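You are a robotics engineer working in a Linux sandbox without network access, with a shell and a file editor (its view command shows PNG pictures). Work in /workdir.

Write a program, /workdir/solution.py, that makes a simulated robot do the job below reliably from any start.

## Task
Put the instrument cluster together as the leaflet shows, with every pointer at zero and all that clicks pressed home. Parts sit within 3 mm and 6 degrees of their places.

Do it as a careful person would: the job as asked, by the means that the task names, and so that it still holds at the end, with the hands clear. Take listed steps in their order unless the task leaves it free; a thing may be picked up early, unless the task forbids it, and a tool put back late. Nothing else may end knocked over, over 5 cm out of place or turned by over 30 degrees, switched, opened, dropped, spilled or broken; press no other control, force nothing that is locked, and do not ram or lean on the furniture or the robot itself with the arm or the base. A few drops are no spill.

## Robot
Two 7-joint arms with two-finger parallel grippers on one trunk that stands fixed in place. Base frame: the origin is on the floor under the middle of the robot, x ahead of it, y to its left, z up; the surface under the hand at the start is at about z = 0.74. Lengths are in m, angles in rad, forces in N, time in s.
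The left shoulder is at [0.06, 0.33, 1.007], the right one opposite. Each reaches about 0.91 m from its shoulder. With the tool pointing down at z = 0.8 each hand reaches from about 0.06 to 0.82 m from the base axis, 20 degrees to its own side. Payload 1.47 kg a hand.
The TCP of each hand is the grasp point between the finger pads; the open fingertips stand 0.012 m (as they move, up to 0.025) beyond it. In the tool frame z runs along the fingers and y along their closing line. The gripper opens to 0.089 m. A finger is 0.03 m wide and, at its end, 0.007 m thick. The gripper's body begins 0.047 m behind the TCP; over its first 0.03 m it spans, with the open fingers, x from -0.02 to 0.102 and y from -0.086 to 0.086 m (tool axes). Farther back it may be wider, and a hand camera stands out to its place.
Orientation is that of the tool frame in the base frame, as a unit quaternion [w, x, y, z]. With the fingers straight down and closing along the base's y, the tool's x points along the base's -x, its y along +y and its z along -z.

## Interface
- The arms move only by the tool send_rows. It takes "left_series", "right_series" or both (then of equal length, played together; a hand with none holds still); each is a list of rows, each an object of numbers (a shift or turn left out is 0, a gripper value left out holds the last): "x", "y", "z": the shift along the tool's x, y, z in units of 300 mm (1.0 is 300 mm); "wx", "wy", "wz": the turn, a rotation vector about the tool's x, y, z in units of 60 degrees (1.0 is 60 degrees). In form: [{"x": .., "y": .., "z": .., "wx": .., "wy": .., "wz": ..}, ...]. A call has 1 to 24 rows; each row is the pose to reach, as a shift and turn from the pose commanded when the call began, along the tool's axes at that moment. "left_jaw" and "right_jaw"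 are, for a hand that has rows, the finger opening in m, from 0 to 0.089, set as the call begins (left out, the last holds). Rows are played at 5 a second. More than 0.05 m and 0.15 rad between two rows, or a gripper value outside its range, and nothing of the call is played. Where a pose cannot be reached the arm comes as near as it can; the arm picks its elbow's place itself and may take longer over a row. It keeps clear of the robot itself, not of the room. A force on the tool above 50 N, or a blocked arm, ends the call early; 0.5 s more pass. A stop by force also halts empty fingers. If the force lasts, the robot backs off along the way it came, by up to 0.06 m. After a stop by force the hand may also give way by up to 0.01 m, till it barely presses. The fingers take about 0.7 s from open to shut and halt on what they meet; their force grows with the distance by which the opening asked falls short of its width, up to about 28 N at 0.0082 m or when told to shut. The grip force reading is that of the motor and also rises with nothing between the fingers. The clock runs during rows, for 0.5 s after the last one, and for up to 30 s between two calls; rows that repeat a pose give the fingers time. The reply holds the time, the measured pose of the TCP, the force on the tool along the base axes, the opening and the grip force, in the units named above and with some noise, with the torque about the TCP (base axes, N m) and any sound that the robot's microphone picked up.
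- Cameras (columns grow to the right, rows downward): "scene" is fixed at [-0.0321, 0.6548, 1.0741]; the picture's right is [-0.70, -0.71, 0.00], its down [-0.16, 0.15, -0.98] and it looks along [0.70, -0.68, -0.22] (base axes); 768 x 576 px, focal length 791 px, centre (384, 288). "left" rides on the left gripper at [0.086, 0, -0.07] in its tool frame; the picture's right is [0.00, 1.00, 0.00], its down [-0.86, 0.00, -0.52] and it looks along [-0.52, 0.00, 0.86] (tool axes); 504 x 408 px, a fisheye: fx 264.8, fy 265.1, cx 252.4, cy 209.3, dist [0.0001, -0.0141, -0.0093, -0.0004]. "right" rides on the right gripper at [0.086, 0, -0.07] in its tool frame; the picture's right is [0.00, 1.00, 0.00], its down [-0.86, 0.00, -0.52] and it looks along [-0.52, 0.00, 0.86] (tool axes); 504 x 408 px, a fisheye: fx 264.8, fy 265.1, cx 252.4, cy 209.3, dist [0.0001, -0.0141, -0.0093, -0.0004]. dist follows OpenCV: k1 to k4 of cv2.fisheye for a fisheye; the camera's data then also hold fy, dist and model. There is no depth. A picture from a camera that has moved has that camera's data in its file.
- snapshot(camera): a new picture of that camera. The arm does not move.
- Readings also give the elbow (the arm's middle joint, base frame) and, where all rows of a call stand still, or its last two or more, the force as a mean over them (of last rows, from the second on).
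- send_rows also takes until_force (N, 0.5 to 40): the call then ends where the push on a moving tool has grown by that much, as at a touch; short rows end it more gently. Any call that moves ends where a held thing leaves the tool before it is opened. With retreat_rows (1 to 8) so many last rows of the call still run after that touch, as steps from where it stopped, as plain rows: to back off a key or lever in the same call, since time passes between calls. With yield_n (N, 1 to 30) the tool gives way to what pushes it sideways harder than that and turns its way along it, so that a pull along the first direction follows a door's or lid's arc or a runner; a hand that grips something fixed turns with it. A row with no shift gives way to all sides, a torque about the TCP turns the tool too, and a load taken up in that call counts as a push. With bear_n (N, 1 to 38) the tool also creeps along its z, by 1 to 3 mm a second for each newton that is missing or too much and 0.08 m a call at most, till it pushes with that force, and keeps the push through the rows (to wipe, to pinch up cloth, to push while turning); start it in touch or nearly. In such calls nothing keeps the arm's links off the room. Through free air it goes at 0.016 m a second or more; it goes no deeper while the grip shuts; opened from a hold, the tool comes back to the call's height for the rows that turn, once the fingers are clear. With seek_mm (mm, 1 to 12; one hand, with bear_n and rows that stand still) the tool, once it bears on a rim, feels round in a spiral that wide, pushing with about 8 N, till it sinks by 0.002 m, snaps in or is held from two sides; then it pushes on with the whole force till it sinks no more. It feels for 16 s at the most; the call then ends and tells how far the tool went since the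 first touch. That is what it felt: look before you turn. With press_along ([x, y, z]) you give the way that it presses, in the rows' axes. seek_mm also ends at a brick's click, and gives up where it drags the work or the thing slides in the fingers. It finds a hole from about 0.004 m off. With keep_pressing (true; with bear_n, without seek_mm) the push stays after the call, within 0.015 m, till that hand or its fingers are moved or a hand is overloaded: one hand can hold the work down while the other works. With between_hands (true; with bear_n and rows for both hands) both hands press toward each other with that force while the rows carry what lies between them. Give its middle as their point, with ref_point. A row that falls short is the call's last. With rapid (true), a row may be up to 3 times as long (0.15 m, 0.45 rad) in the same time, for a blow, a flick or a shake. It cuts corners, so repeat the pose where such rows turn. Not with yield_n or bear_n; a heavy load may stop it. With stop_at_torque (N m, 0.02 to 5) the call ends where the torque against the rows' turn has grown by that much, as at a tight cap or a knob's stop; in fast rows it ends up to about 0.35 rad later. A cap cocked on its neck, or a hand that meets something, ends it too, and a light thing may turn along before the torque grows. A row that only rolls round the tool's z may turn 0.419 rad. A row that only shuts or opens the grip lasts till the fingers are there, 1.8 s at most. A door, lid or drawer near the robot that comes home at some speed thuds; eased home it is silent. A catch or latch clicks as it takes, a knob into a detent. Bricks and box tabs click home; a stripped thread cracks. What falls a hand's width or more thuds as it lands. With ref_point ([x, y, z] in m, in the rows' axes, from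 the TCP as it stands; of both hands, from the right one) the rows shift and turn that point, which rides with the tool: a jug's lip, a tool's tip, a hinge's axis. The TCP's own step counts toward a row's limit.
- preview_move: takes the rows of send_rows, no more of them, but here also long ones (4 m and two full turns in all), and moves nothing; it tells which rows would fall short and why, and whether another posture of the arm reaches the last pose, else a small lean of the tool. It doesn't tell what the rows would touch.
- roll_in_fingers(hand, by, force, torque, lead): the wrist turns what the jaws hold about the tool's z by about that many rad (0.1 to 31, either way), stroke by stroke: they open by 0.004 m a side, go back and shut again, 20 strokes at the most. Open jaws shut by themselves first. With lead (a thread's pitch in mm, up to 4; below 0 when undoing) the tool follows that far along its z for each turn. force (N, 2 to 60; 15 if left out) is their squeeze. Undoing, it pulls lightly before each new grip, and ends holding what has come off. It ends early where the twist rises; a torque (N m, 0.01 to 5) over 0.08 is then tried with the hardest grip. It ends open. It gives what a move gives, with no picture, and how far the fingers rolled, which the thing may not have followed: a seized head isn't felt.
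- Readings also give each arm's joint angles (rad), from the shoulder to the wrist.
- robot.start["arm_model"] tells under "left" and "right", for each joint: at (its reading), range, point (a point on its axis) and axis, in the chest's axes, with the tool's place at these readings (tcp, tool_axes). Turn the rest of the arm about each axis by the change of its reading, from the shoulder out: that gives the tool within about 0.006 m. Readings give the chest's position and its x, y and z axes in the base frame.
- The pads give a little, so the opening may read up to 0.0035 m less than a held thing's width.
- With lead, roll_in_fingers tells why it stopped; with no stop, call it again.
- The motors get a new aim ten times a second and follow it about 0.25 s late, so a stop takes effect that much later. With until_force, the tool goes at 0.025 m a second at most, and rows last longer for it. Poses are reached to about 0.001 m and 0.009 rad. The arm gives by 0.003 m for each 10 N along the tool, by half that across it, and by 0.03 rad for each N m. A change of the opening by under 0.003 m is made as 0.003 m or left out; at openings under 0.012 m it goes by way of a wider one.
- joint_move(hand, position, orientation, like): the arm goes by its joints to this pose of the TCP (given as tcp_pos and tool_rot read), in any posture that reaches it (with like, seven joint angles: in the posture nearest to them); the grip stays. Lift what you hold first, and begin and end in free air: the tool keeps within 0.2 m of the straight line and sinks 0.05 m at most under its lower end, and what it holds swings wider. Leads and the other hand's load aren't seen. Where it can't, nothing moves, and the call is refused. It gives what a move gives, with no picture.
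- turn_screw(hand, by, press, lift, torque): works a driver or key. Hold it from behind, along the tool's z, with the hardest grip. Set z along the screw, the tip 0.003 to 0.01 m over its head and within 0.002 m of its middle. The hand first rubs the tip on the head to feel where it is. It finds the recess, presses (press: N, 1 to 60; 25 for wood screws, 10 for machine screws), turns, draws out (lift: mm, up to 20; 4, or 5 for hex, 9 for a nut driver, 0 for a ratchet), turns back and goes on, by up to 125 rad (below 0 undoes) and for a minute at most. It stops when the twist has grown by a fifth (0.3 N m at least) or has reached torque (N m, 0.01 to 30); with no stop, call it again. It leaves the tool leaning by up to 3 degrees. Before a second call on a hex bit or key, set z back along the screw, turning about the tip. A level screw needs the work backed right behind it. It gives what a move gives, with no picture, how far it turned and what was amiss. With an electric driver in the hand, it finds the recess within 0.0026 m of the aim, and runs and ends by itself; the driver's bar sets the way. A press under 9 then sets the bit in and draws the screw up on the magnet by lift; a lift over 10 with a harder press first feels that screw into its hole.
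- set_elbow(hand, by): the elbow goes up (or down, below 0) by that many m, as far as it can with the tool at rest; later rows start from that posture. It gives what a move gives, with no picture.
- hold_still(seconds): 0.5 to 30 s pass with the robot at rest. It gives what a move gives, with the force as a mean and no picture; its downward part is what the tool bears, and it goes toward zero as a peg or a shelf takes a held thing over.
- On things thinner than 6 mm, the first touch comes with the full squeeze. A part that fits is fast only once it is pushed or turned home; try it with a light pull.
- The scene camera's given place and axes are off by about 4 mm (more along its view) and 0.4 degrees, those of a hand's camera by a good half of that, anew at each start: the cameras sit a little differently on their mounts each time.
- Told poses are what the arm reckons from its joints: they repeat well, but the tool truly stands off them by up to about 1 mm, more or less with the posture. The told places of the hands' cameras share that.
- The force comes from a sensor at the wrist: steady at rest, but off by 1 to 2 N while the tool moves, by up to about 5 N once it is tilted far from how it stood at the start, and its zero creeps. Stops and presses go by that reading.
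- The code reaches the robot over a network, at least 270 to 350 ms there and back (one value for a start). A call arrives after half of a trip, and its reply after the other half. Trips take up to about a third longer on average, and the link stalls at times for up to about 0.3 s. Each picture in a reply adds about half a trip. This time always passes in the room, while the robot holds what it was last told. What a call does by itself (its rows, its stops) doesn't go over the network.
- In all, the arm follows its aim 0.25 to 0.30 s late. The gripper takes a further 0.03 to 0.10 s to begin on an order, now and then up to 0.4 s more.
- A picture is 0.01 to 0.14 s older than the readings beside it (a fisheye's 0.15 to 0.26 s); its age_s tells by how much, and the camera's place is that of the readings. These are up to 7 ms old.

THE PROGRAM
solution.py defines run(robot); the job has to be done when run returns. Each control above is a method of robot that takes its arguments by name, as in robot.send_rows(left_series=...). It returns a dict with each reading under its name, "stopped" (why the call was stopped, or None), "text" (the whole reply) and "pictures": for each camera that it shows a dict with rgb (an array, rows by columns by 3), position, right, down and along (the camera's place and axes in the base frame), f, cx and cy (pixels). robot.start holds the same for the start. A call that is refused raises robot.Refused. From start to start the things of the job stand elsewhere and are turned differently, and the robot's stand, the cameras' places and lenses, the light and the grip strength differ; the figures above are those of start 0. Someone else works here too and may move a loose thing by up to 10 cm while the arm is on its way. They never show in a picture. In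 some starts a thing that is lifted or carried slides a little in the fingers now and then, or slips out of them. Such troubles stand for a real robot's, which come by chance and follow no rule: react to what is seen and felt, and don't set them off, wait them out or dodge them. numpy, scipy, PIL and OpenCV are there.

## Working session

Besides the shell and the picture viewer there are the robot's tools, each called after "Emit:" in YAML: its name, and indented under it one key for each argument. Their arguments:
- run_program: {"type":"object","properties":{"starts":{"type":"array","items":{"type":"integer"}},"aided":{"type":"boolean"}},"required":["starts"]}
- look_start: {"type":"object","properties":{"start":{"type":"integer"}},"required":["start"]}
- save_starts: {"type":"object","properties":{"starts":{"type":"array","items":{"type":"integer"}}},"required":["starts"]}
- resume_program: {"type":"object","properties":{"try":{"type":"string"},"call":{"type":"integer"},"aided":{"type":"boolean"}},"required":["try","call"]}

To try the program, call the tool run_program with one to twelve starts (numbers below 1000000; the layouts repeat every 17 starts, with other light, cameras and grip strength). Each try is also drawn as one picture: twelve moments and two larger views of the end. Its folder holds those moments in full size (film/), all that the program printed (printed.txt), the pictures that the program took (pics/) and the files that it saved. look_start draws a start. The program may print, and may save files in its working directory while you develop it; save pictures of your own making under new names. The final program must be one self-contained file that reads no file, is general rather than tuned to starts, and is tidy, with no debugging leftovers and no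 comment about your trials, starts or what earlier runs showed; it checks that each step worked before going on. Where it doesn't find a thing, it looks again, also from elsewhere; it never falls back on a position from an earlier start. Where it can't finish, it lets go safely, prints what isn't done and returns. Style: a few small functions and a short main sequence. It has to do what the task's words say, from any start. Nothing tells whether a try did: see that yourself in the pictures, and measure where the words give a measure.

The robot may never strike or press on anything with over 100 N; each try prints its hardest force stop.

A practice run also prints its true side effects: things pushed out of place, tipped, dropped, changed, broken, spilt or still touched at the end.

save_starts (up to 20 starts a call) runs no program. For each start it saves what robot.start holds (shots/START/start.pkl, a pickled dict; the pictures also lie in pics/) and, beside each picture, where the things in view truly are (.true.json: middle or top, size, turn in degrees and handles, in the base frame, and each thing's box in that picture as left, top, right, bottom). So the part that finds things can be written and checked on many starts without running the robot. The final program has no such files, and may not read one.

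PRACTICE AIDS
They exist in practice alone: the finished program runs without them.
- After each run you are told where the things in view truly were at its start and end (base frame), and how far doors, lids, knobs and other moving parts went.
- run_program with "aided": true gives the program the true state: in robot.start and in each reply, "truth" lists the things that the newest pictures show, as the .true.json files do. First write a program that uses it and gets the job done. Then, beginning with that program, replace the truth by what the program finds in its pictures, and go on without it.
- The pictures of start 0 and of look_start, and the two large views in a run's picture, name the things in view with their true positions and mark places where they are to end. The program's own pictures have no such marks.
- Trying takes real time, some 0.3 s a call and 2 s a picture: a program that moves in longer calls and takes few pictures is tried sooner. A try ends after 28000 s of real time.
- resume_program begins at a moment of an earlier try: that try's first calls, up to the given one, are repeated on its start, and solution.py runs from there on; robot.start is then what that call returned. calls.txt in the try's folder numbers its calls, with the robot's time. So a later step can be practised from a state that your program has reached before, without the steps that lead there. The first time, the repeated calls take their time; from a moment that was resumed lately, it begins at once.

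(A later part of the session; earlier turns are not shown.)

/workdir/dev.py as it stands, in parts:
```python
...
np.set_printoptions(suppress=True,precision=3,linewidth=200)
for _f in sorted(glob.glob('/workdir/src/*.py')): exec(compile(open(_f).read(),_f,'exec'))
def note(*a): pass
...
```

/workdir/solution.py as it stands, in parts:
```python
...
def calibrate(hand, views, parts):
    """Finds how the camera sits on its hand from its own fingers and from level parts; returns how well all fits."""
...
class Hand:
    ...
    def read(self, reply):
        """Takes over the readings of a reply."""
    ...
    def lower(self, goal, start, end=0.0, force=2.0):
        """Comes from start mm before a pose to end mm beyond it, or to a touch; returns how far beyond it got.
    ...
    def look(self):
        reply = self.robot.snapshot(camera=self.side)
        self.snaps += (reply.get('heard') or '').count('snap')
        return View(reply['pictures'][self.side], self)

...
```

```bash
cd /workdir && sed -n 860,1300p solution.py
```

```text
        centre = points.reshape(-1, 3).mean(0)
        reach, eye = np.linalg.norm((points - centre)[..., :2], axis=-1).max(), np.array([*centre[:2], 50.0])
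        heights, rays = np.full(points.shape[:-1], self.level - 8 * MM), unit(points - eye)
        for part in things:
            if np.linalg.norm((part.middle - centre)[:2]) < reach + part.shape.radius:
                depth = part.shape.cast(apply(inv(part.pose), eye), rays @ part.pose[:3, :3])[0]
                heights = np.maximum(heights, eye[2] + depth * rays[..., 2])
        return np.concatenate([points[..., :2], heights[..., None]], -1)

    def candidates(self, view, shape, others, area):
        """Score and rough pose of what looks like a shape, on the kit board and table or in an area (centre, mm)."""
        eye = view.camera[:3, 3]
        centre, reach = area or ([*(eye + 0.2 * view.camera[:3, 2])[:2], self.level], 400 if shape.big else 240)
        for score, T, point in sightings(view, shape, centre[2], centre, reach, others):
            if not (area or shape.big):
                under = (T[:3, 3] if tilt(T) < 30 else point) + grid(*[np.array([-2.0, 0, 2])] * 2)
                rise = np.median(self.drop(under, self.fitted(BOARD))[..., 2]) - self.level
                T = pose((point - eye) / (point - eye)[2] * rise) @ T
            if T[0, 3] > 0.24:
                yield score * min(1.0, 0.8 + 0.05 * view.closeness(point)), Part(shape, T)

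    def search(self, views, shape, but=None, area=None):
        """The parts of this shape that the pictures show and that are not known yet, best first."""
        others, tried, found, parts = self.things(but), [], [], []
        known = [part for part in others if not (part.shape.big or shape.big)]
        for score, rough in sorted((item for view in views for item in self.candidates(view, shape, others, area)),
                                   key=lambda item: -item[0]):
            if len(tried) < 16 and not any(rough.same(part) for part in tried):
                tried.append(rough)
                nearest = sorted(views, key=lambda view: -view.closeness(rough.middle, others))[:3]
                T, quality = settle(nearest, shape, rough.pose, others)
                doubt = sum(part.shape is shape and rough.overlaps(part, 0.5) for part in self.phantoms)
                doubt += 2 * (shape is LAMP and rough.inverted)
                found.append((np.sqrt(score * quality) - 0.05 * doubt, Part(shape, T)))
        for merit, part in sorted(found, key=lambda item: -item[0]):
            if merit > 0.44 and not any(part.overlaps(other, 0.8) for other in parts + known):
                parts.append(part)
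        return parts

    def survey(self, thorough):
        """Looks over the bench and lists the loose parts anew; if thorough, from more places and on the plates too."""
        x, y, _ = self.fitted(HOUSING)[0].middle
        round_trip = (-0.03, 0.36), (0.1, 0.36), (0.23, 0.36), (0.2, 0.11), (-0.03, 0.11)
        places = {self.right: [(0.45, -0.4), (0.68, -0.4)], self.left: [(x + i, y + j) for i, j in round_trip]}
        if thorough:
            places[self.right] += [(x + 0.2, y - 0.12), (x + 0.03, y - 0.05), (x - 0.08, y - 0.12)]
            places[self.left] += [(x + 0.04, y + 0.02), (x - 0.1, y + 0.25), (x + 0.05, y + 0.5)]
        self.views, self.loose, self.laid = [], self.laid, []
        for hand, points in places.items():
            self.use(hand)
            for point in points:
                hand.go(hand.lookout(*point, 0.99 if hand is self.left else 1.04), jaw=89)
                self.views.append(hand.look())
        self.take_stock(thorough)

    def take_stock(self, thorough):
        if not self.fitted(LEAFLET):
            self.find_leaflet()
        for shape, count in KIT.items():
            plates = [(part.pose[:3, 3], 150) for part in self.things() if part.shape in (CIRCUIT, DIAL, LENS)]
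            for area in [None] + plates * thorough:
                missing = count - sum(part.shape is shape for part in self.things())
                self.loose += self.search(self.views, shape, area=area)[:missing] if missing else []

    def find_leaflet(self):
        """Finds the foot of the leaflet, and along it the stretch where there is paper."""
        housing, steps = self.fitted(HOUSING)[0].pose, np.arange(-450, 450, 5.0)
        feet = [(score, T) for view in self.views
                for score, T, _ in sightings(view, FOOT, self.level, apply(housing, (0, 0.3, 0)), 400)
                if (inv(housing) @ T)[1, 3] > 0.22 and abs(heading(inv(housing) @ T)) < 45]
        if feet:
            T = max(feet, key=lambda foot: foot[0])[1] @ turn(x=-35)
            margin = apply(T @ shift(z=14), grid(steps, np.zeros(1)))
            paper = sum(view.seen(WHITE, margin) - view.seen(MINT, margin) for view in self.views)[0]
            self.fixed.append(Part(LEAFLET, T @ shift(steps[np.convolve(paper, np.ones(85), 'same').argmax()])))

    def look_around(self, hand, tool):
        """Two pictures of the place where a tool pose works."""
        views = []
        for side in (-40, 40):
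            self.use(hand).go(hand.raised(self.clear(shift(z=72) @ tool @ shift(-70, side)), 0.85), jaw=60)
            views.append(hand.look())
        return views

    def overlook(self, hand, T):
        """Two pictures of a big part from above."""
        return self.look_around(hand, T @ hand_at((0, 0, 0.03), 270 - 180 * (T[0, 1] < 0)))

    def inspect(self, views, part):
        """Measures a loose part anew, and finds it again if it has been moved; a small one is set on what bears it."""
        shape, others = part.shape, self.things(part)
        T, quality = settle(views, shape, part.pose, others, sure=True)
        if quality < (0.42 if shape is LENS else 0.52):
            for found in self.search(views, shape, part)[:1]:
                T, quality = settle(views, shape, found.pose, others, sure=True)
                if quality > 0.3:
                    break
            else:
                self.phantoms.append(part)
                raise Trouble(f'the {shape.name} is no longer there')
        part.pose = T
        if not shape.big and np.abs(T[2, :3]).max() > 0.99:
            ground = self.drop(T[:3, 3] + grid(*[np.arange(-4, 5, 2.0)] * 2), others)[..., 2] - self.level
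            heights = [views[0].hand.level + rest[2, 3] for rest in shape.rests if abs(rest[2, 2] - T[2, 2]) < 0.5]
            gap = min(np.add.outer(ground, heights).ravel() - T[2, 3], key=abs)
            grounded, better = settle(views, shape, pose((0, 0, gap)) @ T, others)
            if abs(gap) < 4 * MM or better > quality:
                part.pose = grounded

    def obstacles(self, part):
        """Points on top of what stands up around a part."""
        steps = np.arange(-180, 180, 2) if part.shape.big else np.r_[-130:-30:2, -30:30:0.5, 30:130:2]
        points = self.drop(part.middle + grid(steps, steps), self.things(part))
        return points[points[..., 2] > part.bottom + 3 * MM]

    def best(self, part, plans, place=None, margin=1.0):
        """The plan that is in reach at the part and at its place, keeps the gripper clear and costs least, or None."""
        points, chosen, least = self.obstacles(part), None, np.inf
        for plan in sorted(plans, key=lambda plan: plan.cost):
            goals = [T @ plan.grip for T in (part.pose, place) if T is not None]
            if plan.cost + 1.25 < least and all(plan.hand.arm.spare(shift(z=z) @ goal) > 0.008
                                                for goal in goals for z in (0, 25)):
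                gap = gripper_shape(plan.opening).gap(apply(inv(goals[0]), points))
                cost = plan.cost + 10 / np.clip(gap, 0.1, 8)
                cost += 100 * sum(np.less(apart(goals[0], snag), (6, 12)).all() for snag in self.snags)
                for goal in goals:
                    if gap > margin and cost < least:
                        cost += plan.hand.arm.strain(goal)
                if gap > margin and cost < least:
                    chosen, least = plan._replace(cost=cost), cost
        return chosen

    def room(self, part, size=(65, 65)):
        """The middles of bare, flat patches of this size (mm along x and y), those just left of the housing first."""
        wish = self.fitted(HOUSING)[0].middle + (-0.03, 0.17, 0)
        steps, patch = np.arange(-500, 500, 5.0), np.ones((size[1] // 5, size[0] // 5))
        points = self.drop(self.fitted(BOARD)[0].middle + grid(steps, steps), self.things(part))
        bare = np.max([view.seen(BLUE, points) + view.seen(MINT, points) for view in self.views], 0) > 0.3
        points = points[sum(cv2.erode((bare & (np.abs(points[..., 2] - height) < MM)).astype(np.uint8), patch)
                            for height in (self.level, self.level - 8 * MM)) > 0]
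        return points[np.argsort(np.linalg.norm(points - wish, axis=1))][:700:7]


# ---------------------------------------------------------------- handling parts

ROUGH = 50
SLIDE = (3, 1, 2, 1, 3, 1)


def grips(hands, width, frame, depth, yaws, leans=(0,), offsets=(0,), cost=0.0, play=7.0):
    """Plans for pinching a part at the origin of a level frame on it; a leaning finger holds it near its low corner."""
    return [Plan(hand, frame @ pinch(width, depth, yaw, offset, lean), width, width + play,
                 cost + 2 * rank + 0.3 * abs(lean) + 0.1 * abs(offset), cost >= ROUGH)
            for rank, hand in enumerate(hands) for yaw in yaws for lean in leans
            for offset in (offsets if lean == 0 else [np.sign(lean) * 10])]


def pick(bench, part, plans_for, place=None):
    """Looks at a part from near by, takes it by the best of the plans and lifts it; returns the hand and the plan."""
    plan, unseen = bench.best(part, plans_for(bench, part), place), np.eye(4)
    for attempt in range(9):
        hand = plan.hand if plan else bench.left if part.middle[1] > 0 else bench.right
        above = part.pose @ plan.grip if plan else hand_at(part.middle + (0, 0, 0.025), 180)
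        bench.inspect(bench.look_around(hand, above), part)
        plan = bench.best(part, plans_for(bench, part), place)
        awkward = 0 if part.shape.big or attempt > 3 else plan.cost - ROUGH if plan else np.inf
        if awkward > 15 and shift_dial(bench, part) or awkward > 28 and shove(bench, part):
            plan = bench.best(part, plans_for(bench, part), place)
            continue
        if plan is None:
            raise Trouble(f'the {part.shape.name} cannot be reached')
        if plan.hand is not hand:
            continue
        hand.go(hand.within_reach(part.pose @ plan.grip @ shift(z=-28)), jaw=plan.opening)
        if not still_there(bench, hand.look(), part) and apart(part.pose, unseen)[0] > 3:
            unseen = part.pose
        elif grasp(bench, part, plan):
            return hand, plan
    raise Trouble(f'the {part.shape.name} could not be taken')


def grasp(bench, part, plan):
    """Lowers the fingers over a part, shuts them and lifts it; tells whether that worked."""
    hand, goal = plan.hand, part.pose @ plan.grip
    if hand.lower(goal, 14, force=4) > -2:
        if plan.slack:
            nestle(hand, part, plan)
        if hand.take(part, plan.grip, plan.width, 0.4 if plan.rough else 0.12):
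            hand.move(hand.within_reach(shift(z=20) @ hand.aim), step=8, rest=0)
            return True
    bench.snags.append(goal)
    hand.move(hand.within_reach(hand.aim @ shift(z=-40)), step=15)
    return False


def ways_out(bench, part):
    """Level frames under a small part, each with a distance along its x at which the ground is more open."""
    foot, steps = pose((*part.middle[:2], part.bottom)), np.arange(-60, 60, 1.5)
    ground = apply(inv(foot), bench.drop(apply(foot, grid(steps, steps)), bench.things(part))) / MM
    uneven, ways = ground[np.abs(ground[..., 2]) > 3, :2], []
    for direction, distance in product(range(0, 360, 15), (10, 17, 24)):
        path = np.linspace(0, distance, 4)[:, None, None] * turn(z=direction)[:2, 0]
        room = np.linalg.norm(uneven - path, axis=2).min(1, initial=30)
        if room[1:].min() >= room[0] and (room[-1] > room[0] + 4 or part.inverted):
            ways.append((room[-1] - 0.2 * distance, foot @ turn(z=direction), distance))
    return [way[1:] for way in sorted(ways, key=lambda way: -way[0])]


def shove(bench, part):
    """Pushes a part that is hemmed in into the open, or one that stands on its head over; tells whether it did."""
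    for way, distance in ways_out(bench, part):
        into, rear = inv(part.pose) @ way, apply(inv(way) @ part.pose, part.shape.hull)[:, 0].min() / MM - 3
        plans = [Plan(hand, into @ shift(rear - half, 0, height) @ tips_on((0, 0, 0), yaw), 0, 0, height / 3 - half / 3)
                 for hand in bench.hands for height in ([9] if part.inverted else [2, 7, 9])
                 for yaw, half in ((0, 15.5), (180, 15.5), (90, 7), (270, 7))]
        push = way @ shift(distance + 5) @ inv(way)
        plan = bench.best(part, plans, push @ part.pose)
        if plan and gripper_shape(0).gap(apply(inv(push @ part.pose @ plan.grip), bench.obstacles(part))) > 1.5:
            hand, start = bench.use(plan.hand), part.pose @ plan.grip
            touch(hand, start, beyond=2)
            start = pose((0, 0, (hand.pose - start)[2, 3] + 0.8 * MM)) @ start
            hand.move(start, push @ start, step=2, until_force=5)
            hand.move(shift(z=30) @ hand.aim, step=10)
            part.pose = way @ shift(distance) @ inv(way) @ part.pose
            return True
    return False


def nestle(hand, part, plan):
    """Pushes the edges of the nearly shut fingers against a lamp's body, so that they hold all of its plug."""
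    hand.move(hand.aim, jaw=plan.width + 2)
    hand.move(hand.aim @ shift(plan.slack + 1.2), step=1, until_force=2)
    pushed = (inv(part.pose @ plan.grip) @ hand.pose)[0, 3] / MM - plan.slack
    part.pose = part.pose @ plan.grip @ shift(pushed) @ inv(plan.grip)


def still_there(bench, view, part):
    """Checks a part's pose in a last picture and corrects it a little."""
    spread = along_axes((1, 1, 0.2, FIXED, FIXED, 2), part.pose)
    T, quality = match([view], part.shape, part.pose, spread, bench.things(part))
    if quality > 0.42 and apart(T, part.pose)[0] < 3:
        part.pose = T
        return True
    return False


def lay(hand, place):
    """Lays the load down at a pose, by touch."""
    hand.go(hand.within_reach(shift(z=40) @ place @ hand.grip))
    hand.load.pose, hand.load = place, None
    hand.move(shift(z=20) @ place @ hand.grip, shift(z=-10) @ place @ hand.grip, step=3, until_force=2)
    hand.release(50, 8)


def set_down(bench, hand, plans_for=None):
    """Lays a small load on a free spot, where the first of some plans will work, and a big one where it came from."""
    part, origin = hand.load, hand.origin
    if part.shape is DISPLAY and abs(origin[2, 2]) > 0.7:
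        # It is tipped far enough to fall on its side.
        axis = hand.grip[:3, 1] * np.array([1, 0, 0])
        origin = origin @ turn(*90 * axis)
        hand.grip = pose(part.shape.middle) @ turn(*-35 * axis) @ pose(-part.shape.middle) @ hand.grip
    for spot in [] if part.shape.big else bench.room(part):
        for direction in (0, -45, 45, -90, 90):
            T = turn(z=direction - np.degrees(np.arctan2(origin[1, 2], origin[0, 2]))) @ origin
            T = part.pose = pose(spot - [*apply(T, part.shape.middle)[:2], apply(T, part.shape.hull)[:, 2].min()]) @ T
            laying = bench.best(part, [Plan(hand, hand.grip, 0, hand.width + 8, 0)], margin=3)
            if laying and laying.cost < 5:
                if plans_for is None or bench.best(part, plans_for(bench, part)[:1], margin=4.5):
                    return lay(hand, T)
    lay(hand, origin)


def lying_frame(part):
    """A level frame on a part that lies on its side, with the part's top toward -y."""
    return turn(z=180 * (part.pose[2, 1] < 0)) @ turn(x=-90)


def lamp_grips(bench, part):
    """A lying lamp is taken by its plug, ready for the other hand; where that fails, anyhow, to lay it elsewhere."""
    if part.upright:
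        return [plan for play in (7, 3.5) for plan in
                lamp_top_grips(bench.hands, range(0, 360, 15), (0, -10, -20), 14 - 2 * play, play)]
    if part.inverted:
        return []
    flat, plans = lying_frame(part), []
    if np.ptp(bench.drop(apply(part.pose, [(0, 0, z * MM) for z in (4, 13)]), bench.things(part))[:, 2]) < 3 * MM:
        plans = [plan._replace(slack=2.1) for plan in grips([bench.left], 6.5, flat, 4.0, [90], offsets=[17.3], play=9)]
    corners = np.array([(s * r, y) for r, y in ((3.25, 9), (5.7, 4.5), (5.7, -4.5), (2.5, -9.3)) for s in (-1, 1)])
    square = heading(bench.fitted(HOUSING)[0].pose) - heading(part.pose @ flat)
    for yaw, play in product([0, 90, 180, 270, *(square + np.arange(0, 360, 10))], (7, 4)):
        x, y = (corners @ turn(z=yaw)[:2, :2]).T
        first, last = y < y.min() + 0.3, y > y.max() - 0.3
        askew = abs(x[first].mean() - x[last].mean())
        centre = turn(z=yaw) @ shift((x[first].mean() + x[last].mean()) / 2, (y.min() + y.max()) / 2)
        margin, cost = 12 - askew / 2 - 2 * (askew < 0.1), ROUGH + np.ptp(y) / 2 + 25 * askew / np.ptp(y) + 7 - play
        plans += grips(bench.hands, np.ptp(y), shift(z=4.5) @ flat @ centre, 4.3, [0], (0, -15, 15, -25, 25, -35, 35),
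                       (0, -margin, margin), cost, play)
    return plans


def lamp_top_grips(hands, yaws, leans=(0,), cost=0.0, play=7.0):
    """The lamp is held off the fingers' middle, so that they stay clear of the housing's wall."""
    return grips(hands, 11.5, shift(z=6), 4, yaws, leans, [8], cost, play)


def display_grips(bench, part):
    """A lying display is taken by the lower part of its ends, ready for the other hand."""
    if part.upright:
        return display_top_grips(bench.hands)
    if part.inverted:
        return grips(bench.hands, 34, shift(z=6) @ turn(x=180), 4.5, (90, 270), offsets=[-10], cost=ROUGH)
    flat, leans = lying_frame(part), (0, -15, 15, -25, 25)
    return (grips([bench.left], 34, flat, 5.5, [90], offsets=[9.5])
            + grips(bench.hands, 34, shift(z=7.5) @ flat, 2, (90, 270), leans, (0, -10, 10), ROUGH)
            + grips(bench.hands, 19.5, shift(z=5.25) @ flat, 3, (0, 180), leans, (0, -12, 12), ROUGH + 4))


def display_top_grips(hands):
    """The fingers stand a little to the rear, clear of the housing's wall."""
    return grips(hands, 34, shift(0, 5, 12), 4.5, (90, 270))


def hand_over(bench, part):
    """Passes a part from the left hand, which holds its foot, to the right one, which takes it from above."""
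    left, right = bench.hands
    meeting = bench.fitted(HOUSING)[0].middle * (1, 1, 0) + (0.03, 0.165, bench.level + 0.1)
    left.go(hand_at(meeting, 90, -60) @ pose(-inv(left.grip)[:3, 3]))
    plans = display_top_grips([right]) if part.shape is DISPLAY else lamp_top_grips([right], (90, 270))
    plan, views = min(plans, key=lambda plan: (part.pose @ plan.grip)[1, 0]), []
    for side in (-35, 35):
        right.go(part.pose @ plan.grip @ shift(0, side, -42), jaw=plan.opening)
        views.append(right.look())
    spread, holder = (2, 2, 2, *[3 if part.shape is DISPLAY else FIXED] * 3), Part(gripper_shape(left.width), left.pose)
    T, quality = max((match_around(views, part.shape, part.pose @ flip, spread, [holder])
                      for flip in part.shape.flips[:2]), key=lambda fit: fit[1])
    if quality < 0.48:
        right.move(right.aim @ shift(z=-40))
        raise Trouble(f'the {part.shape.name} has turned in the fingers')
    plan = min(plans, key=lambda plan: (T @ plan.grip)[1, 0])
    part.pose = T
    right.move(T @ plan.grip @ shift(z=-24))
    if right.lower(T @ plan.grip, 8, force=3) < -3 or not right.take(part, plan.grip, plan.width):
        right.move(T @ plan.grip @ shift(z=-50))
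        raise Trouble('the hands did not meet')
    right.origin = pose((*meeting[:2], bench.level + 4.5 * MM)) @ turn(z=heading(T))
    left.release(60, 9)
    return bench.use(right)


def take_upright(bench, shape, plans_for, place):
    """Takes a lamp or the display so that it hangs upright in a hand."""
    find(bench, shape)
    parts = [part for part in bench.loose if part.shape is shape]
    part = next((part for part in parts if bench.best(part, plans_for(bench, part))), parts[0])
    for _ in range(4):
        hand, plan = pick(bench, part, plans_for, place if part.upright else None)
        if part.upright:
            return hand
        if not plan.rough:
            return hand_over(bench, part)
        set_down(bench, hand, plans_for)
    raise Trouble(f'the {shape.name} could not be stood up')


def sound(hand, home, rim, view, aside):
    """A touch aside mm beside the hole, rim mm over the load's place, tells how deep it is in the fingers.

    The picture leaves that open: it only tells the line of sight on which the load lies.
    """
    error = np.inf
    for side in (aside, -aside):
        if error > 2.3:
            error = min(error, hand.lower(home @ shift(z=rim) @ hand.grip @ shift(y=side), 3, 5, 1.5))
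    if error < -4.8:
        raise Trouble(f'something is in the way of the {hand.load.shape.name}')
    sight = apply(inv(view.camera) @ view.tool @ inv(hand.grip), hand.load.shape.middle) @ hand.mount[:3, :3].T
    hand.grip = hand.grip @ shift(*(sight / sight[2] * error))


def sink(hand, goal, start):
    """Lowers the load toward a tool pose, going on after a mere brush; returns how far over it it stands (mm)."""
    before, over = np.inf, -hand.lower(goal, start, 3)
    while 1.9 < over < before - 0.6:
        hand.move(shift(z=-3) @ goal, step=2, until_force=2)
        before, over = over, (hand.pose - goal)[2, 3] / MM
    return over


def feel_in(hand, home, rim):
    """Lowers the load from rim mm over its place; where it stands up early, the likeliest spot left is tried next."""
    shape, snaps, spots = hand.load.shape, hand.snaps, grid(*[np.arange(-3, 3.01, 0.1)] * 2)
    inside, play = (2, 0.9) if shape.big else (3, 0.4)
    chance, over = (1 + (spots ** 2).sum(2) / MM ** 2) ** -3, rim
    for _ in range(24):
        spot = spots.reshape(-1, 3)[cv2.GaussianBlur(chance, (0, 0), 7.5 * play).argmax()]
        over = sink(hand, home @ pose(spot) @ hand.grip, over + 1.5)
        if over < -1.5 and hand.snaps == snaps and not shape.big:
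            break
        if over < inside or hand.snaps > snaps:
            return
        off = np.linalg.norm((spots - (inv(home) @ hand.load.pose)[:3, 3])[..., :2], axis=2) / MM
        chance *= 1 - 0.85 * np.exp(-(off / (1.25 * play)) ** 2)
        if shape in (LONG, SHORT):
            # A hub has a funnel: the farther it is off the spindle, the higher it stands.
            chance *= 0.03 + np.exp(-((np.minimum(inside + off, rim) - over) / 1.3) ** 2)
        if shape.big:
            hand.measure_load(hand.look(), SLIDE)
    raise Trouble(f'the {shape.name} did not go in')


def bring(bench, hand, plate, place, over, rim, spread, aside=4.0):
    """Measures a small load from over mm above its place on a plate and sets it in; returns the pose it is to have."""
    hand.go(plate.pose @ place @ shift(z=over) @ hand.grip)
    view = hand.look()
    hand.measure_load(view, spread)
    home = remeasure(bench, [view], plate, hidden_by=[hand.load]) @ place
    sound(hand, home, rim, view, aside)
    feel_in(hand, home, rim)
    return home


def touch(hand, top, opening=0, beyond=5):
    """Feels with the fingertips for a surface at this tool pose; returns how much higher it is (mm)."""
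    hand.go(top @ shift(z=-16), jaw=opening)
    height = -hand.lower(top, 9, beyond)
    return height


def press_home(hand, snaps):
    """Presses from a touch, harder if need be, until so many clicks have been heard in all; tells whether they were."""
    for force in (22, 32):
        if hand.snaps < snaps:
            hand.press(force)
    hand.release(40, 16 - hand.width)
    return hand.snaps >= snaps


def click_home(bench, hand, part, top, opening):
    """Presses a small part that stands loose on its place till it clicks, by a hand that can stand upright over it."""
    yaw = heading(inv(part.pose) @ hand.aim @ DOWN)
```

```bash
cd /workdir && sed -n 1300,1760p solution.py
```

```text
    yaw = heading(inv(part.pose) @ hand.aim @ DOWN)
    plan = bench.best(part, [Plan(presser, tips_on((0, 0, top * MM), yaw + more, opening), 0, opening, cost + more / 30)
                             for presser, cost in ((hand, 0), (bench.other(hand), 20)) for more in range(0, 360, 90)])
    if plan is None:
        raise Trouble(f'the {part.shape.name} cannot be pressed')
    if plan.hand is not hand:
        hand = bench.use(plan.hand)
        part.pose = locate(bench.look_around(hand, part.pose @ plan.grip), part.shape, part.pose, FLAT)[0]
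    snaps = hand.snaps + 1
    if not (-3.5 < touch(hand, part.pose @ plan.grip, opening) < 3.5 and press_home(hand, snaps)):
        raise Trouble(f'the {part.shape.name} did not click')
    return hand


def tips_on(point, yaw, opening=0):
    """An upright tool pose with the fingertips on a point."""
    return hand_at(point, yaw) @ shift(z=-tip_length(opening))


def remeasure(bench, views, part, hidden_by=()):
    """Measures a part of the cluster as the hand that is to work on it sees it."""
    others = [other for other in bench.fixed if other is not part and other.shape not in (BOARD, LENS)] + [*hidden_by]
    T, share = locate(views, AS_FITTED.get(part.shape, part.shape), part.pose, (2, 2, 1, FIXED, FIXED, 1), WIDE, others)
    if share < 0.25:
        raise Trouble(f'the {part.shape.name} is not where it was')
    part.pose = T
    return T


def find(bench, shape):
    """A loose part of this shape; looks again and from elsewhere, and at last under the dial plate."""
    for stage in range(4):
        parts = [part for part in bench.loose if part.shape is shape]
        if parts:
            return parts[0]
        if stage == 2:
            shift_dial(bench)
        if stage < 3:
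            bench.survey(thorough=stage > 0)
    raise Trouble(f'no {shape.name} is to be seen')


def dial_grips(bench, part):
    block, leans = shift(0, 36, 6), (0, -10, 10, -20, 20)
    return (grips(bench.hands, 28, block, 4, (90, 270), leans, (0, -5, 5), play=12)
            + grips(bench.hands, 14, block, 3, (0, 180), leans, cost=5, play=10))


def shift_dial(bench, hemmed=None):
    """Moves the loose dial plate to a free place, off a part that it hems in or may hide; tells whether it did."""
    for dial in [part for part in bench.loose if part.shape is DIAL]:
        def near(T):
            return DIAL.gap(apply(inv(T), [(hemmed or dial).middle])) < 30
        places = [pose(spot) @ turn(z=yaw + more) @ DIAL.rests[0] for yaw, size in ((90, (115, 265)), (0, (265, 115)))
                  for spot in bench.room(dial, size)[::4] for more in (0, 180)] if near(dial.pose) else []
        for place in places:
            if not near(place) and bench.best(dial, dial_grips(bench, dial), place):
                lay(pick(bench, dial, dial_grips, place)[0], place)
                return True
    return False


# ---------------------------------------------------------------- the lens

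CORNERS = (shift(-134, -58), shift(134, 58))
DIAGONAL = unit(np.array([134.0, 58, 0]))


class Cradle:
    """The lens is wider than the fingers open: each hand cradles one of two opposite corners between its fingers."""

    def __init__(self, bench, places):
        self.hands, tips = bench.hands, tip_length(24)
        left = [turn(z=45) @ shift(12, 0, -depth) @ turn(y=-lean) @ DOWN @ turn(z=180) @ shift(-15, 0, 0.9 - tips)
                for lean, depth in ((20, 5), (26, 4.5), (31, 3))]
        right = [turn(z=225) @ shift(12) @ turn(y=lean) @ DOWN @ shift(15, 0, 8 - tips) for lean in (0, 9, 18)]
        self.holds = []
        for hand, corner, holds in zip(self.hands, CORNERS, (left, right)):
            easy = [hold for hold in holds if min(hand.arm.spare(T @ corner @ hold) for T in places) > 0.02]
            self.holds.append(easy[0] if easy else holds[-1])

    def around(self, lens, x, y):
        """The tool poses that stand this far (mm) outside the corners of a lens."""
        return [lens @ corner @ shift(sign * x, sign * y) @ hold
                for corner, sign, hold in zip(CORNERS, (-1, 1), self.holds)]

    def move(self, stations, step, **options):
        """Moves both hands together through pairs of poses; tells whether they got there."""
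        path = [[hand.aim for hand in self.hands]]
        for goals in stations:
            starts = path[-1]
            count = int(max(apart(start, goal)[0] for start, goal in zip(starts, goals)) / step) + 1
            path += [[blend(start, goal, (k + 1) / count) for start, goal in zip(starts, goals)] for k in range(count)]
        path = path[1:] + path[-1:]
        for first in range(0, len(path), 24):
            paths = list(zip(*path[first:first + 24]))
            reply = self.hands[0].robot.send_rows(**{hand.side + '_series': hand.rows(rows)
                                                     for hand, rows in zip(self.hands, paths)}, **options)
            if not all([hand.arrive(reply, rows[-1]) for hand, rows in zip(self.hands, paths)]):
                return False
        return True

    def held(self):
        """The pose of the lens between the hands, and how far they stand outside its corners (mm)."""
        return between(*(hand.pose @ inv(hold) for hand, hold in zip(self.hands, self.holds)))

    def squeeze(self):
        return (self.hands[1].force - self.hands[0].force) @ self.held()[0][:3, :3] @ DIAGONAL / 2

    def feel_height(self, lens):
        """Stretched out so far, the left hand feels for the kit board beside the lens to make sure of its height."""
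        left, beside = self.hands[0], self.around(lens @ shift(25, -32), 0, 0)[0]
        clearance = apply(beside, gripper_shape(24).hull)[:, 2].min() - (lens[2, 3] - 20 * MM)
        error = touch(left, pose((0, 0, -clearance)) @ beside, 24) * -beside[2, 2]
        left.move(left.aim @ shift(z=-45))
        if abs(error) < 6:
            self.holds[0] = shift(z=error) @ self.holds[0]

    def take(self, lens):
        """Lays the fingers against the long sides first, which turns the lens a little, and then against its ends."""
        turned = lens @ turn(z=-1.8)
        if not self.move([self.around(lens, 7, 7)], 5, until_force=4):
            raise Trouble('the fingers met something at the lens')
        self.move([self.around(turned, 5, 0)], 1.5, until_force=4)
        self.move([self.around(turned, -5, 0)], 0.7, until_force=2)
        for _ in range(6):
            self.carry(self.held()[0], 1)
            if self.squeeze() > 2.8:
                return
        raise Trouble('the lens is not between the hands')

    def carry(self, goal, step, **options):
        """Carries the lens in short stretches, and keeps the squeeze at about 5 N."""
        for stretches in range(int(apart(self.held()[0], goal)[0] / 60) + 1, 0, -1):
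            (lens, gap), squeeze = self.held(), self.squeeze()
            if abs(gap) > 3.5:
                raise Trouble('the lens is not between the hands')
            gap += np.clip((squeeze - 5) / 3, -1, 1)
            self.move([self.around(blend(lens, goal, 1 / stretches), *gap * DIAGONAL[:2])], step, **options)

    def shake(self, lens, radius):
        """Pushes the lens, which lies loose on the hood, round in a circle so that it drops over the hood's edge."""
        circle = [lens @ shift(radius * np.cos(a), radius * np.sin(a)) for a in np.radians(range(0, 541, 45))]
        self.move([self.around(lens, 7, 7)], 4, until_force=6)
        self.move([self.around(T, 1.5, 1.5) for T in (lens, *circle, lens)], 1.7, until_force=8)

    def leave(self):
        lens = self.held()[0]
        self.move([self.around(lens, 8, 8), self.around(lens, 8, 8), self.around(shift(z=55) @ lens, 8, 8)], 6)

    def come(self, lens):
        for hand, goal in zip(self.hands[::-1], self.around(shift(z=30) @ lens, 7, 7)[::-1]):
            hand.go(goal, jaw=24)


def between(a, b):
    """The pose of a lens with its cradled corners at two poses, and how far these lie outside them (mm)."""
    way = (b - a)[:3, 3]
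    yaw = np.degrees(np.arctan2(way[1], way[0]) - np.arctan2(DIAGONAL[1], DIAGONAL[0]))
    return pose((a + b)[:3, 3] / 2) @ turn(z=yaw), np.linalg.norm(way) / 2 / MM - np.hypot(134, 58)


def lens_place(bench):
    """Where the lens belongs, each hand measuring the hood for its own corner."""
    hood, corners = bench.fitted(HOOD)[0], []
    for hand, corner in zip(bench.hands, CORNERS):
        views = bench.overlook(hand, hood.pose @ shift(-50 * hand.arm.sense))
        corners.append(remeasure(bench, views, hood) @ shift(z=2) @ corner)
    return between(*corners)[0]


def lay_lens(bench):
    lens, home = find(bench, LENS), lens_place(bench)
    bench.inspect(bench.overlook(bench.right, lens.pose @ shift(40)), lens)
    cradle = Cradle(bench, [lens.pose, home])
    cradle.feel_height(lens.pose)
    cradle.come(lens.pose)
    cradle.take(lens.pose)
    start = cradle.held()[0]
    for goal, step in ((shift(z=15) @ start, 3), (pose((0, 0, (home - start)[2, 3] + 25 * MM)) @ start, 8),
                       (home @ shift(z=25), 12), (home @ shift(z=18), 3), (home @ shift(z=14), 2)):
        cradle.carry(goal, step)
    if cradle.squeeze() < 1.5:
        raise Trouble('the lens slipped')
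    cradle.carry(home @ shift(z=-1), 1.5, until_force=2)
    if (cradle.held()[0] - home)[2, 3] > 4.5 * MM:
        cradle.shake(home @ shift(z=8), 4)
    cradle.leave()
    lens.pose = home
    bench.fix(lens)


def click_lens(bench):
    """Presses the lens home once it is felt to have dropped onto its catches."""
    lens, right = bench.fitted(LENS)[0].pose, bench.right
    for radius in (4.5, 6, 7):
        height = touch(bench.use(right), lens @ tips_on((0, 0, 0), 270))
        if height < -3:
            raise Trouble('the lens is not on the hood')
        if height < 4.3:
            break
        right.move(right.aim @ shift(z=-40))
        cradle = Cradle(bench, [lens])
        cradle.come(lens @ shift(z=8))
        cradle.shake(lens @ shift(z=8), radius)
        cradle.leave()
    else:
        raise Trouble('the lens does not drop over the hood')
    snaps = right.snaps + 2
    for x in (-100, 100, None):
        if press_home(right, snaps):
            return
        if x is not None:
            touch(right, lens @ tips_on((x * MM, 0, 0), 270))
    raise Trouble('the lens did not click twice')


# ---------------------------------------------------------------- the steps

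def sight_kit(bench, hand, places):
    """Looks from these places till the housing and the circuit board are seen; returns them and the picture."""
    for x, y, z in places:
        bench.use(hand).go(hand.lookout(x, y, z), jaw=89)
        view = hand.look()
        hand.white = view.white()
        if hand.white is not None:
            calibrate(hand, [view], [])
            parts = [part for shape in (HOUSING, CIRCUIT) for part in bench.search([view], shape)[:1]]
            if len(parts) == 2:
                line_up(view, *parts)
                return parts, view
    raise Trouble('the housing and the circuit board are not to be seen')


def line_up(view, housing, circuit):
    """The fingers may hide the housing's ends; unless the picture is against it, they are in line with the board's."""
    (T, quality), (_, before) = (match([view], HOUSING, housing.pose @ shift(x), FLAT)
                                 for x in ((inv(housing.pose) @ circuit.pose)[0, 3] / MM, 0))
    if quality > before - 0.08:
        housing.pose = T


def get_ready(bench):
    """Finds the housing and the circuit board, and with them how each camera sits on its hand."""
    bench.fixed = []
    (housing, _), _ = sight_kit(bench, bench.left, [(x, y, 1.04) for x in (0.62, 0.52, 0.72) for y in (0, 0.15, -0.1)])
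    x, y, _ = housing.middle
    for hand in bench.hands:
        (housing, circuit), view = sight_kit(bench, hand, [(x + 0.1, y + j, 0.99) for j in (0, 0.04, -0.04)])
        hand.go(hand_at((x + 0.057, y + 0.02 * hand.arm.sense, 0.9), 70 * hand.arm.sense))
        share = calibrate(hand, [view, hand.look()], [housing, circuit])
        if share < 0.6:
            raise Trouble('the cameras could not be checked')
        hand.level = housing.pose[2, 3] - 30 * MM
    housing.pose = housing.pose @ turn(z=180 * (housing.pose[0, 1] < 0))
    bench.fixed, bench.level = [housing, Part(BOARD, housing.pose)], bench.right.level
    bench.survey(thorough=False)


def lay_in(bench, shape, plans_for, height, rim):
    """Lays a big part on its place, height mm over the housing's rim, and checks how it lies."""
    part, housing = find(bench, shape), bench.fitted(HOUSING)[0]
    home = housing.pose @ shift(z=height)
    plan = bench.best(part, plans_for(bench, part), home) or plans_for(bench, part)[0]
    home = remeasure(bench, bench.look_around(plan.hand, home @ plan.grip), housing) @ shift(z=height)
    hand, _ = pick(bench, part, plans_for, home)
    hand.move(hand.raised(hand.aim))
    for over in (48, rim + 8):
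        hand.measure_load(hand.look(), SLIDE)
        hand.go(home @ shift(z=over) @ hand.grip)
    hand.measure_load(hand.look(), SLIDE)
    feel_in(hand, home, rim)
    hand.release(60, 8)
    views = bench.overlook(hand, home)
    part.pose, share = locate(views, AS_FITTED.get(shape, shape), home, (2, 2, 2, 1, 1, 1), WIDE, [housing])
    if share < 0.35 or apart(home, part.pose)[0] > 3.5 or tilt(part.pose) > 1.5:
        raise Trouble(f'the {shape.name} does not lie right')
    part.pose = level(part.pose)
    bench.fix(part)


def circuit_grips(bench, part):
    return [plan for x, y in SPINDLES[:2]
            for plan in grips(bench.hands[::-1], 29, shift(x, y, 5), 3.8, (90, 270), (0, -8, 8, -14, 14), play=12)]


def fit_circuit(bench):
    lay_in(bench, CIRCUIT, circuit_grips, -20.5, 22.1)


def plug_in(bench, shape, plans_for, place, yaws, top):
    """Puts a lamp or the display into the circuit board and clicks it home."""
    circuit = bench.fitted(CIRCUIT)[0]
    hand = take_upright(bench, shape, plans_for, circuit.pose @ shift(*place))
    part = hand.load
    part.pose = circuit.pose @ shift(*place, 2)
    plan = bench.best(part, [Plan(hand, turn(z=yaw) @ hand.grip, 0, hand.width, 0) for yaw in yaws])
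    if plan is None:
        raise Trouble(f'there is no way in for the {shape.name}')
    hand.grip, snaps = plan.grip, hand.snaps
    spread = (0.5, 0.1, 0.5, FIXED, FIXED, 3 if shape is DISPLAY else FIXED)
    home = bring(bench, hand, circuit, shift(*place), 42, 4.5, spread, np.copysign(5, -place[1] * hand.grip[1, 1]))
    hand.press(19)
    hand.release(25)
    part.pose = home
    if hand.snaps == snaps:
        click_home(bench, hand, part, top, 7.5)
    bench.fix(part)


def fit_display(bench):
    plug_in(bench, DISPLAY, display_grips, SLOT, [0], 15)


def fit_lamp(bench):
    plug_in(bench, LAMP, lamp_grips, SOCKETS[len(bench.fitted(LAMP))], range(0, 360, 10), 9)


def fit_dial(bench):
    lay_in(bench, DIAL, dial_grips, -1.3, 33)


def pointer_grips(bench, part):
    return grips([bench.left], part.shape.solids[0].r / MM * 2, shift(z=-4), 3, (0, 180), (0, -8, 8))


def needle_angle(hand, part, home):
    """Measures a pointer on its spindle: by how many degrees its needle is turned from zero (endless if unseen)."""
    view, angles = hand.look(), np.arange(-40, 40.1, 0.5)
    hub = locate([view], part.shape, home, (1, 1, 0.5, FIXED, FIXED, 8))[0][:3, 3]
    needle = grid(part.shape.solids[1].high[0] / MM * np.linspace(0.7, 0.95, 8), np.zeros(1))[0] - (0, 0, 5 * MM)
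    fan = np.array([apply(inv(view.camera) @ pose(hub, home[:3, :3]) @ turn(z=angle), needle) for angle in angles])
    red = sample(view.tint[..., 0], view.project(fan)).mean(1)
    red -= np.median(red)
    if red.max() < 0.1:
        return np.inf
    angle = np.average(angles, weights=(red - red.max() / 2).clip(0))
    part.pose = pose(hub, home[:3, :3]) @ turn(z=angle)
    return angle


def set_to_zero(part, plan, home, snaps):
    """Lets go of a pointer that stands loose on its spindle, and turns it till its needle is seen at zero."""
    hand = plan.hand
    for attempt in range(6):
        hand.release(22)
        angle = needle_angle(hand, part, home @ shift(z=1))
        if abs(angle) < 2 + 0.4 * attempt or hand.snaps > snaps:
            return
        if angle == np.inf:
            raise Trouble('the pointer is not on its spindle')
        hand.lower(part.pose @ plan.grip, 8, force=4)
        if hand.take(part, plan.grip, plan.width):
            hand.move(part.pose @ turn(z=-angle) @ inv(part.pose) @ hand.aim)
    raise Trouble('the pointer does not stay at zero')


def fit_pointer(bench):
    count, dial = len(bench.fitted(LONG) + bench.fitted(SHORT)), bench.fitted(DIAL)[0]
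    part, spindle = find(bench, LONG if count < 2 else SHORT), shift(*SPINDLES[count], 11.3) @ turn(z=ZERO)
    hand, plan = pick(bench, part, pointer_grips, dial.pose @ spindle)
    snaps = hand.snaps
    home = bring(bench, hand, dial, spindle, 35.5, 5.5, (1.5, 0.3, 0.5, FIXED, FIXED, 1.5))
    set_to_zero(part, plan, home, snaps)
    if hand.snaps == snaps:
        hand = click_home(bench, hand, part, -1, 0)
    hand.move(hand.aim, jaw=30)
    bench.fix(part)
    if abs(needle_angle(hand, part, pose(part.pose[:3, 3], home[:3, :3]))) > 6:
        print('Not done: a pointer is fast, but is not seen at zero.')


def hood_grips(bench, part):
    """The hood is the same both ways round; it is taken by the wall that is to be in front."""
    part.pose = part.pose @ turn(z=180 * (part.pose[0, 1] < 0))
    return [plan for x in (0, -25, 25) for plan in
            grips(bench.hands[::-1], 7, shift(x, -51.5, -6), 6, (0, 180), (0, -10, 10), cost=abs(x) / 5, play=14)]


def fit_hood(bench):
    lay_in(bench, HOOD, hood_grips, 18.2, 6)


def button_grips(bench, part):
    return grips(bench.hands, 11, shift(z=-5), 3, range(0, 360, 20), (0, -12, -24), (0, -8, 8))


def fit_button(bench):
    part, dial = find(bench, BUTTON), bench.fitted(DIAL)[0]
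    hand, _ = pick(bench, part, button_grips)
    part.pose = dial.pose @ shift(*STEM, 36.8)
    plan = bench.best(part, [Plan(hand, turn(z=yaw) @ hand.grip, 0, 20, abs(yaw) / 90) for yaw in range(-180, 180, 20)])
    if plan is None:
        raise Trouble('the stem is out of reach')
    hand.grip, snaps = plan.grip, hand.snaps
    home = bring(bench, hand, dial, shift(*STEM, 36.8), 35, 7, (1.5, 0.3, 0.5, FIXED, FIXED, FIXED))
    if hand.snaps == snaps:
        hand.press(15)
    hand.release(25)
    part.pose = home
    if hand.snaps == snaps:
        click_home(bench, hand, part, 0, 0)
    bench.fix(part)


def rise(bench, hand):
    hand.move(hand.raised(hand.aim))


def unload(bench, hand):
    if hand.load:
        part = hand.load
        set_down(bench, bench.use(hand))
        bench.laid.append(part)


def let_go(bench):
    """Lays down what the hands hold, and parks them; what else is loose has to be looked for anew."""
    bench.laid = []
    for action, hand in product((rise, unload, unload, Bench.use), bench.hands):
        try:
            action(bench, hand)
        except Exception as trouble:
            print(f'{hand.side} hand: {trouble}')
    bench.loose = []


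def carry_out(bench, name, step):
    """Tries a step a few times, letting go safely whenever it goes wrong; tells whether it worked."""
    for _ in range(ATTEMPTS):
        try:
            step(bench)
            return True
        except Exception as trouble:
            print(f'{name}: {trouble}')
            let_go(bench)
    return False


ATTEMPTS = 4
STEPS = [('camera check', get_ready), ('circuit board', fit_circuit), ('display', fit_display),
         *[('lamp', fit_lamp)] * 4, ('dial plate', fit_dial), *[('pointer', fit_pointer)] * 4,
         ('hood', fit_hood), ('lens', lay_lens), ('catches of the lens', click_lens), ('button', fit_button)]


def run(robot):
    bench = Bench(robot)
    for number, (name, step) in enumerate(STEPS):
        if not carry_out(bench, name, step):
            print('Not done:', ', '.join(name for name, _ in STEPS[number:]))
            return
    let_go(bench)
    print('All parts are fitted.')
```

```bash
cd /workdir && grep -n "note(" src/*.py | cut -c1-200; grep -n -A6 "^def touch" src/50_handling.py; grep -n -B2 -A4 "share = calibrate" src/60_steps.py; cat ed.py
```

```text
src/30_hand.py:137:            note('rows', self.side, 0, self.pose)
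src/30_hand.py:200:        note('in hand', self.load.shape.name, _, inv(view.tool) @ T @ self.grip)
src/40_bench.py:83:                note('found', shape.name, merit, part.pose)
src/40_bench.py:123:            note('found', 'leaflet', 0, self.fixed[-1].pose)
src/40_bench.py:141:        note('inspect', shape.name, quality, T)
src/40_bench.py:180:        note('plan', chosen and chosen.hand.side, least, part.pose @ chosen.grip if chosen else part.pose)
src/50_handling.py:50:    note('snag', part.shape.name, hand.width, inv(goal) @ hand.pose)
src/50_handling.py:85:            note('shove', part.shape.name, distance, start)
src/50_handling.py:102:    note('still', part.shape.name, quality, inv(part.pose) @ T)
src/50_handling.py:199:    note('hand-over', part.shape.name, quality, inv(part.pose) @ T)
src/50_handling.py:238:            note('touch', hand.load.shape.name, error, hand.pose)
src/50_handling.py:251:        note('on', '', before, inv(goal) @ hand.pose)
src/50_handling.py:263:        note('over', '', over, inv(home) @ hand.load.pose)
src/50_handling.py:293:    note('top', '', height, top)
src/50_handling.py:331:    note('remeasure', part.shape.name, share, inv(part.pose) @ T)
src/55_lens.py:76:            note('carry', '%.1f' % gap, squeeze, lens)
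src/55_lens.py:127:    note('lens', 'down', 0, inv(home) @ cradle.held()[0])
src/60_steps.py:37:        note('calibrated', hand.side, share, inv(CAMERA) @ hand.mount)
src/60_steps.py:62:    note('lies', shape.name, share, inv(home) @ part.pose)
src/60_steps.py:91:    note('pressed', shape.name, hand.snaps - snaps, inv(home) @ part.pose)
src/60_steps.py:127:    note('needle', part.shape.name, red.max(), inv(home) @ part.pose)
src/60_steps.py:224:            note(__import__('traceback').format_exc()[-700:] * (not isinstance(trouble, Trouble)), 'ERR', 0, DOWN)
289:def touch(hand, top, opening=0, beyond=5):
290-    """Feels with the fingertips for a surface at this tool pose; returns how much higher it is (mm)."""
291-    hand.go(top @ shift(z=-16), jaw=opening)
292-    height = -hand.lower(top, 9, beyond)
293-    note('top', '', height, top)
294-    return height
295-
34-        (housing, circuit), view = sight_kit(bench, hand, [(x + 0.1, y + j, 0.99) for j in (0, 0.04, -0.04)])
35-        hand.go(hand_at((x + 0.057, y + 0.02 * hand.arm.sense, 0.9), 70 * hand.arm.sense))
36:        share = calibrate(hand, [view, hand.look()], [housing, circuit])
37-        note('calibrated', hand.side, share, inv(CAMERA) @ hand.mount)
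38-        if share < 0.6:
39-            raise Trouble('the cameras could not be checked')
40-        hand.level = housing.pose[2, 3] - 30 * MM
def sub(p,a,b):
    p='/workdir/'+p; s=open(p).read(); assert s.count(a)==1,(p,a,s.count(a)); open(p,'w').write(s.replace(a,b))
def between(p,a,b,new):
    "replaces the text from a up to (not including) b; b None: to the end"
    p='/workdir/'+p; s=open(p).read(); assert s.count(a)==1,(p,a,s.count(a)); i=s.index(a); j=len(s) if b is None else s.index(b,i+1); open(p,'w').write(s[:i]+new+s[j:])
```

```bash
cd /workdir && cat > final.py <<'EOF'
"src/*.py without the development notes -> solution.py"
import glob,re,sys
text=''.join(open(f).read() for f in sorted(glob.glob('/workdir/src/*.py')))
text=re.sub(r'(?m)^ *note\(.*\)\n','',text)
text=re.sub(r'(?m) +$','',text)
for a,b in [("    height = -hand.lower(top, 9, beyond)\n    return height\n","    return -hand.lower(top, 9, beyond)\n"),
            ("        share = calibrate(hand, [view, hand.look()], [housing, circuit])\n        if share < 0.6:\n",
             "        if calibrate(hand, [view, hand.look()], [housing, circuit]) < 0.6:\n")]:
    assert text.count(a)==1,a
    text=text.replace(a,b)
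assert 'note(' not in text
compile(text,'solution.py','exec')
open(sys.argv[1] if sys.argv[1:] else '/workdir/solution.py','w').write(text)
EOF
python3 final.py && wc -l solution.py && (python3 -m pyflakes solution.py 2>&1 | head); cp solution.py old/solution_035.py
```

```text
1750 solution.py
python3.13: No module named pyflakes
```

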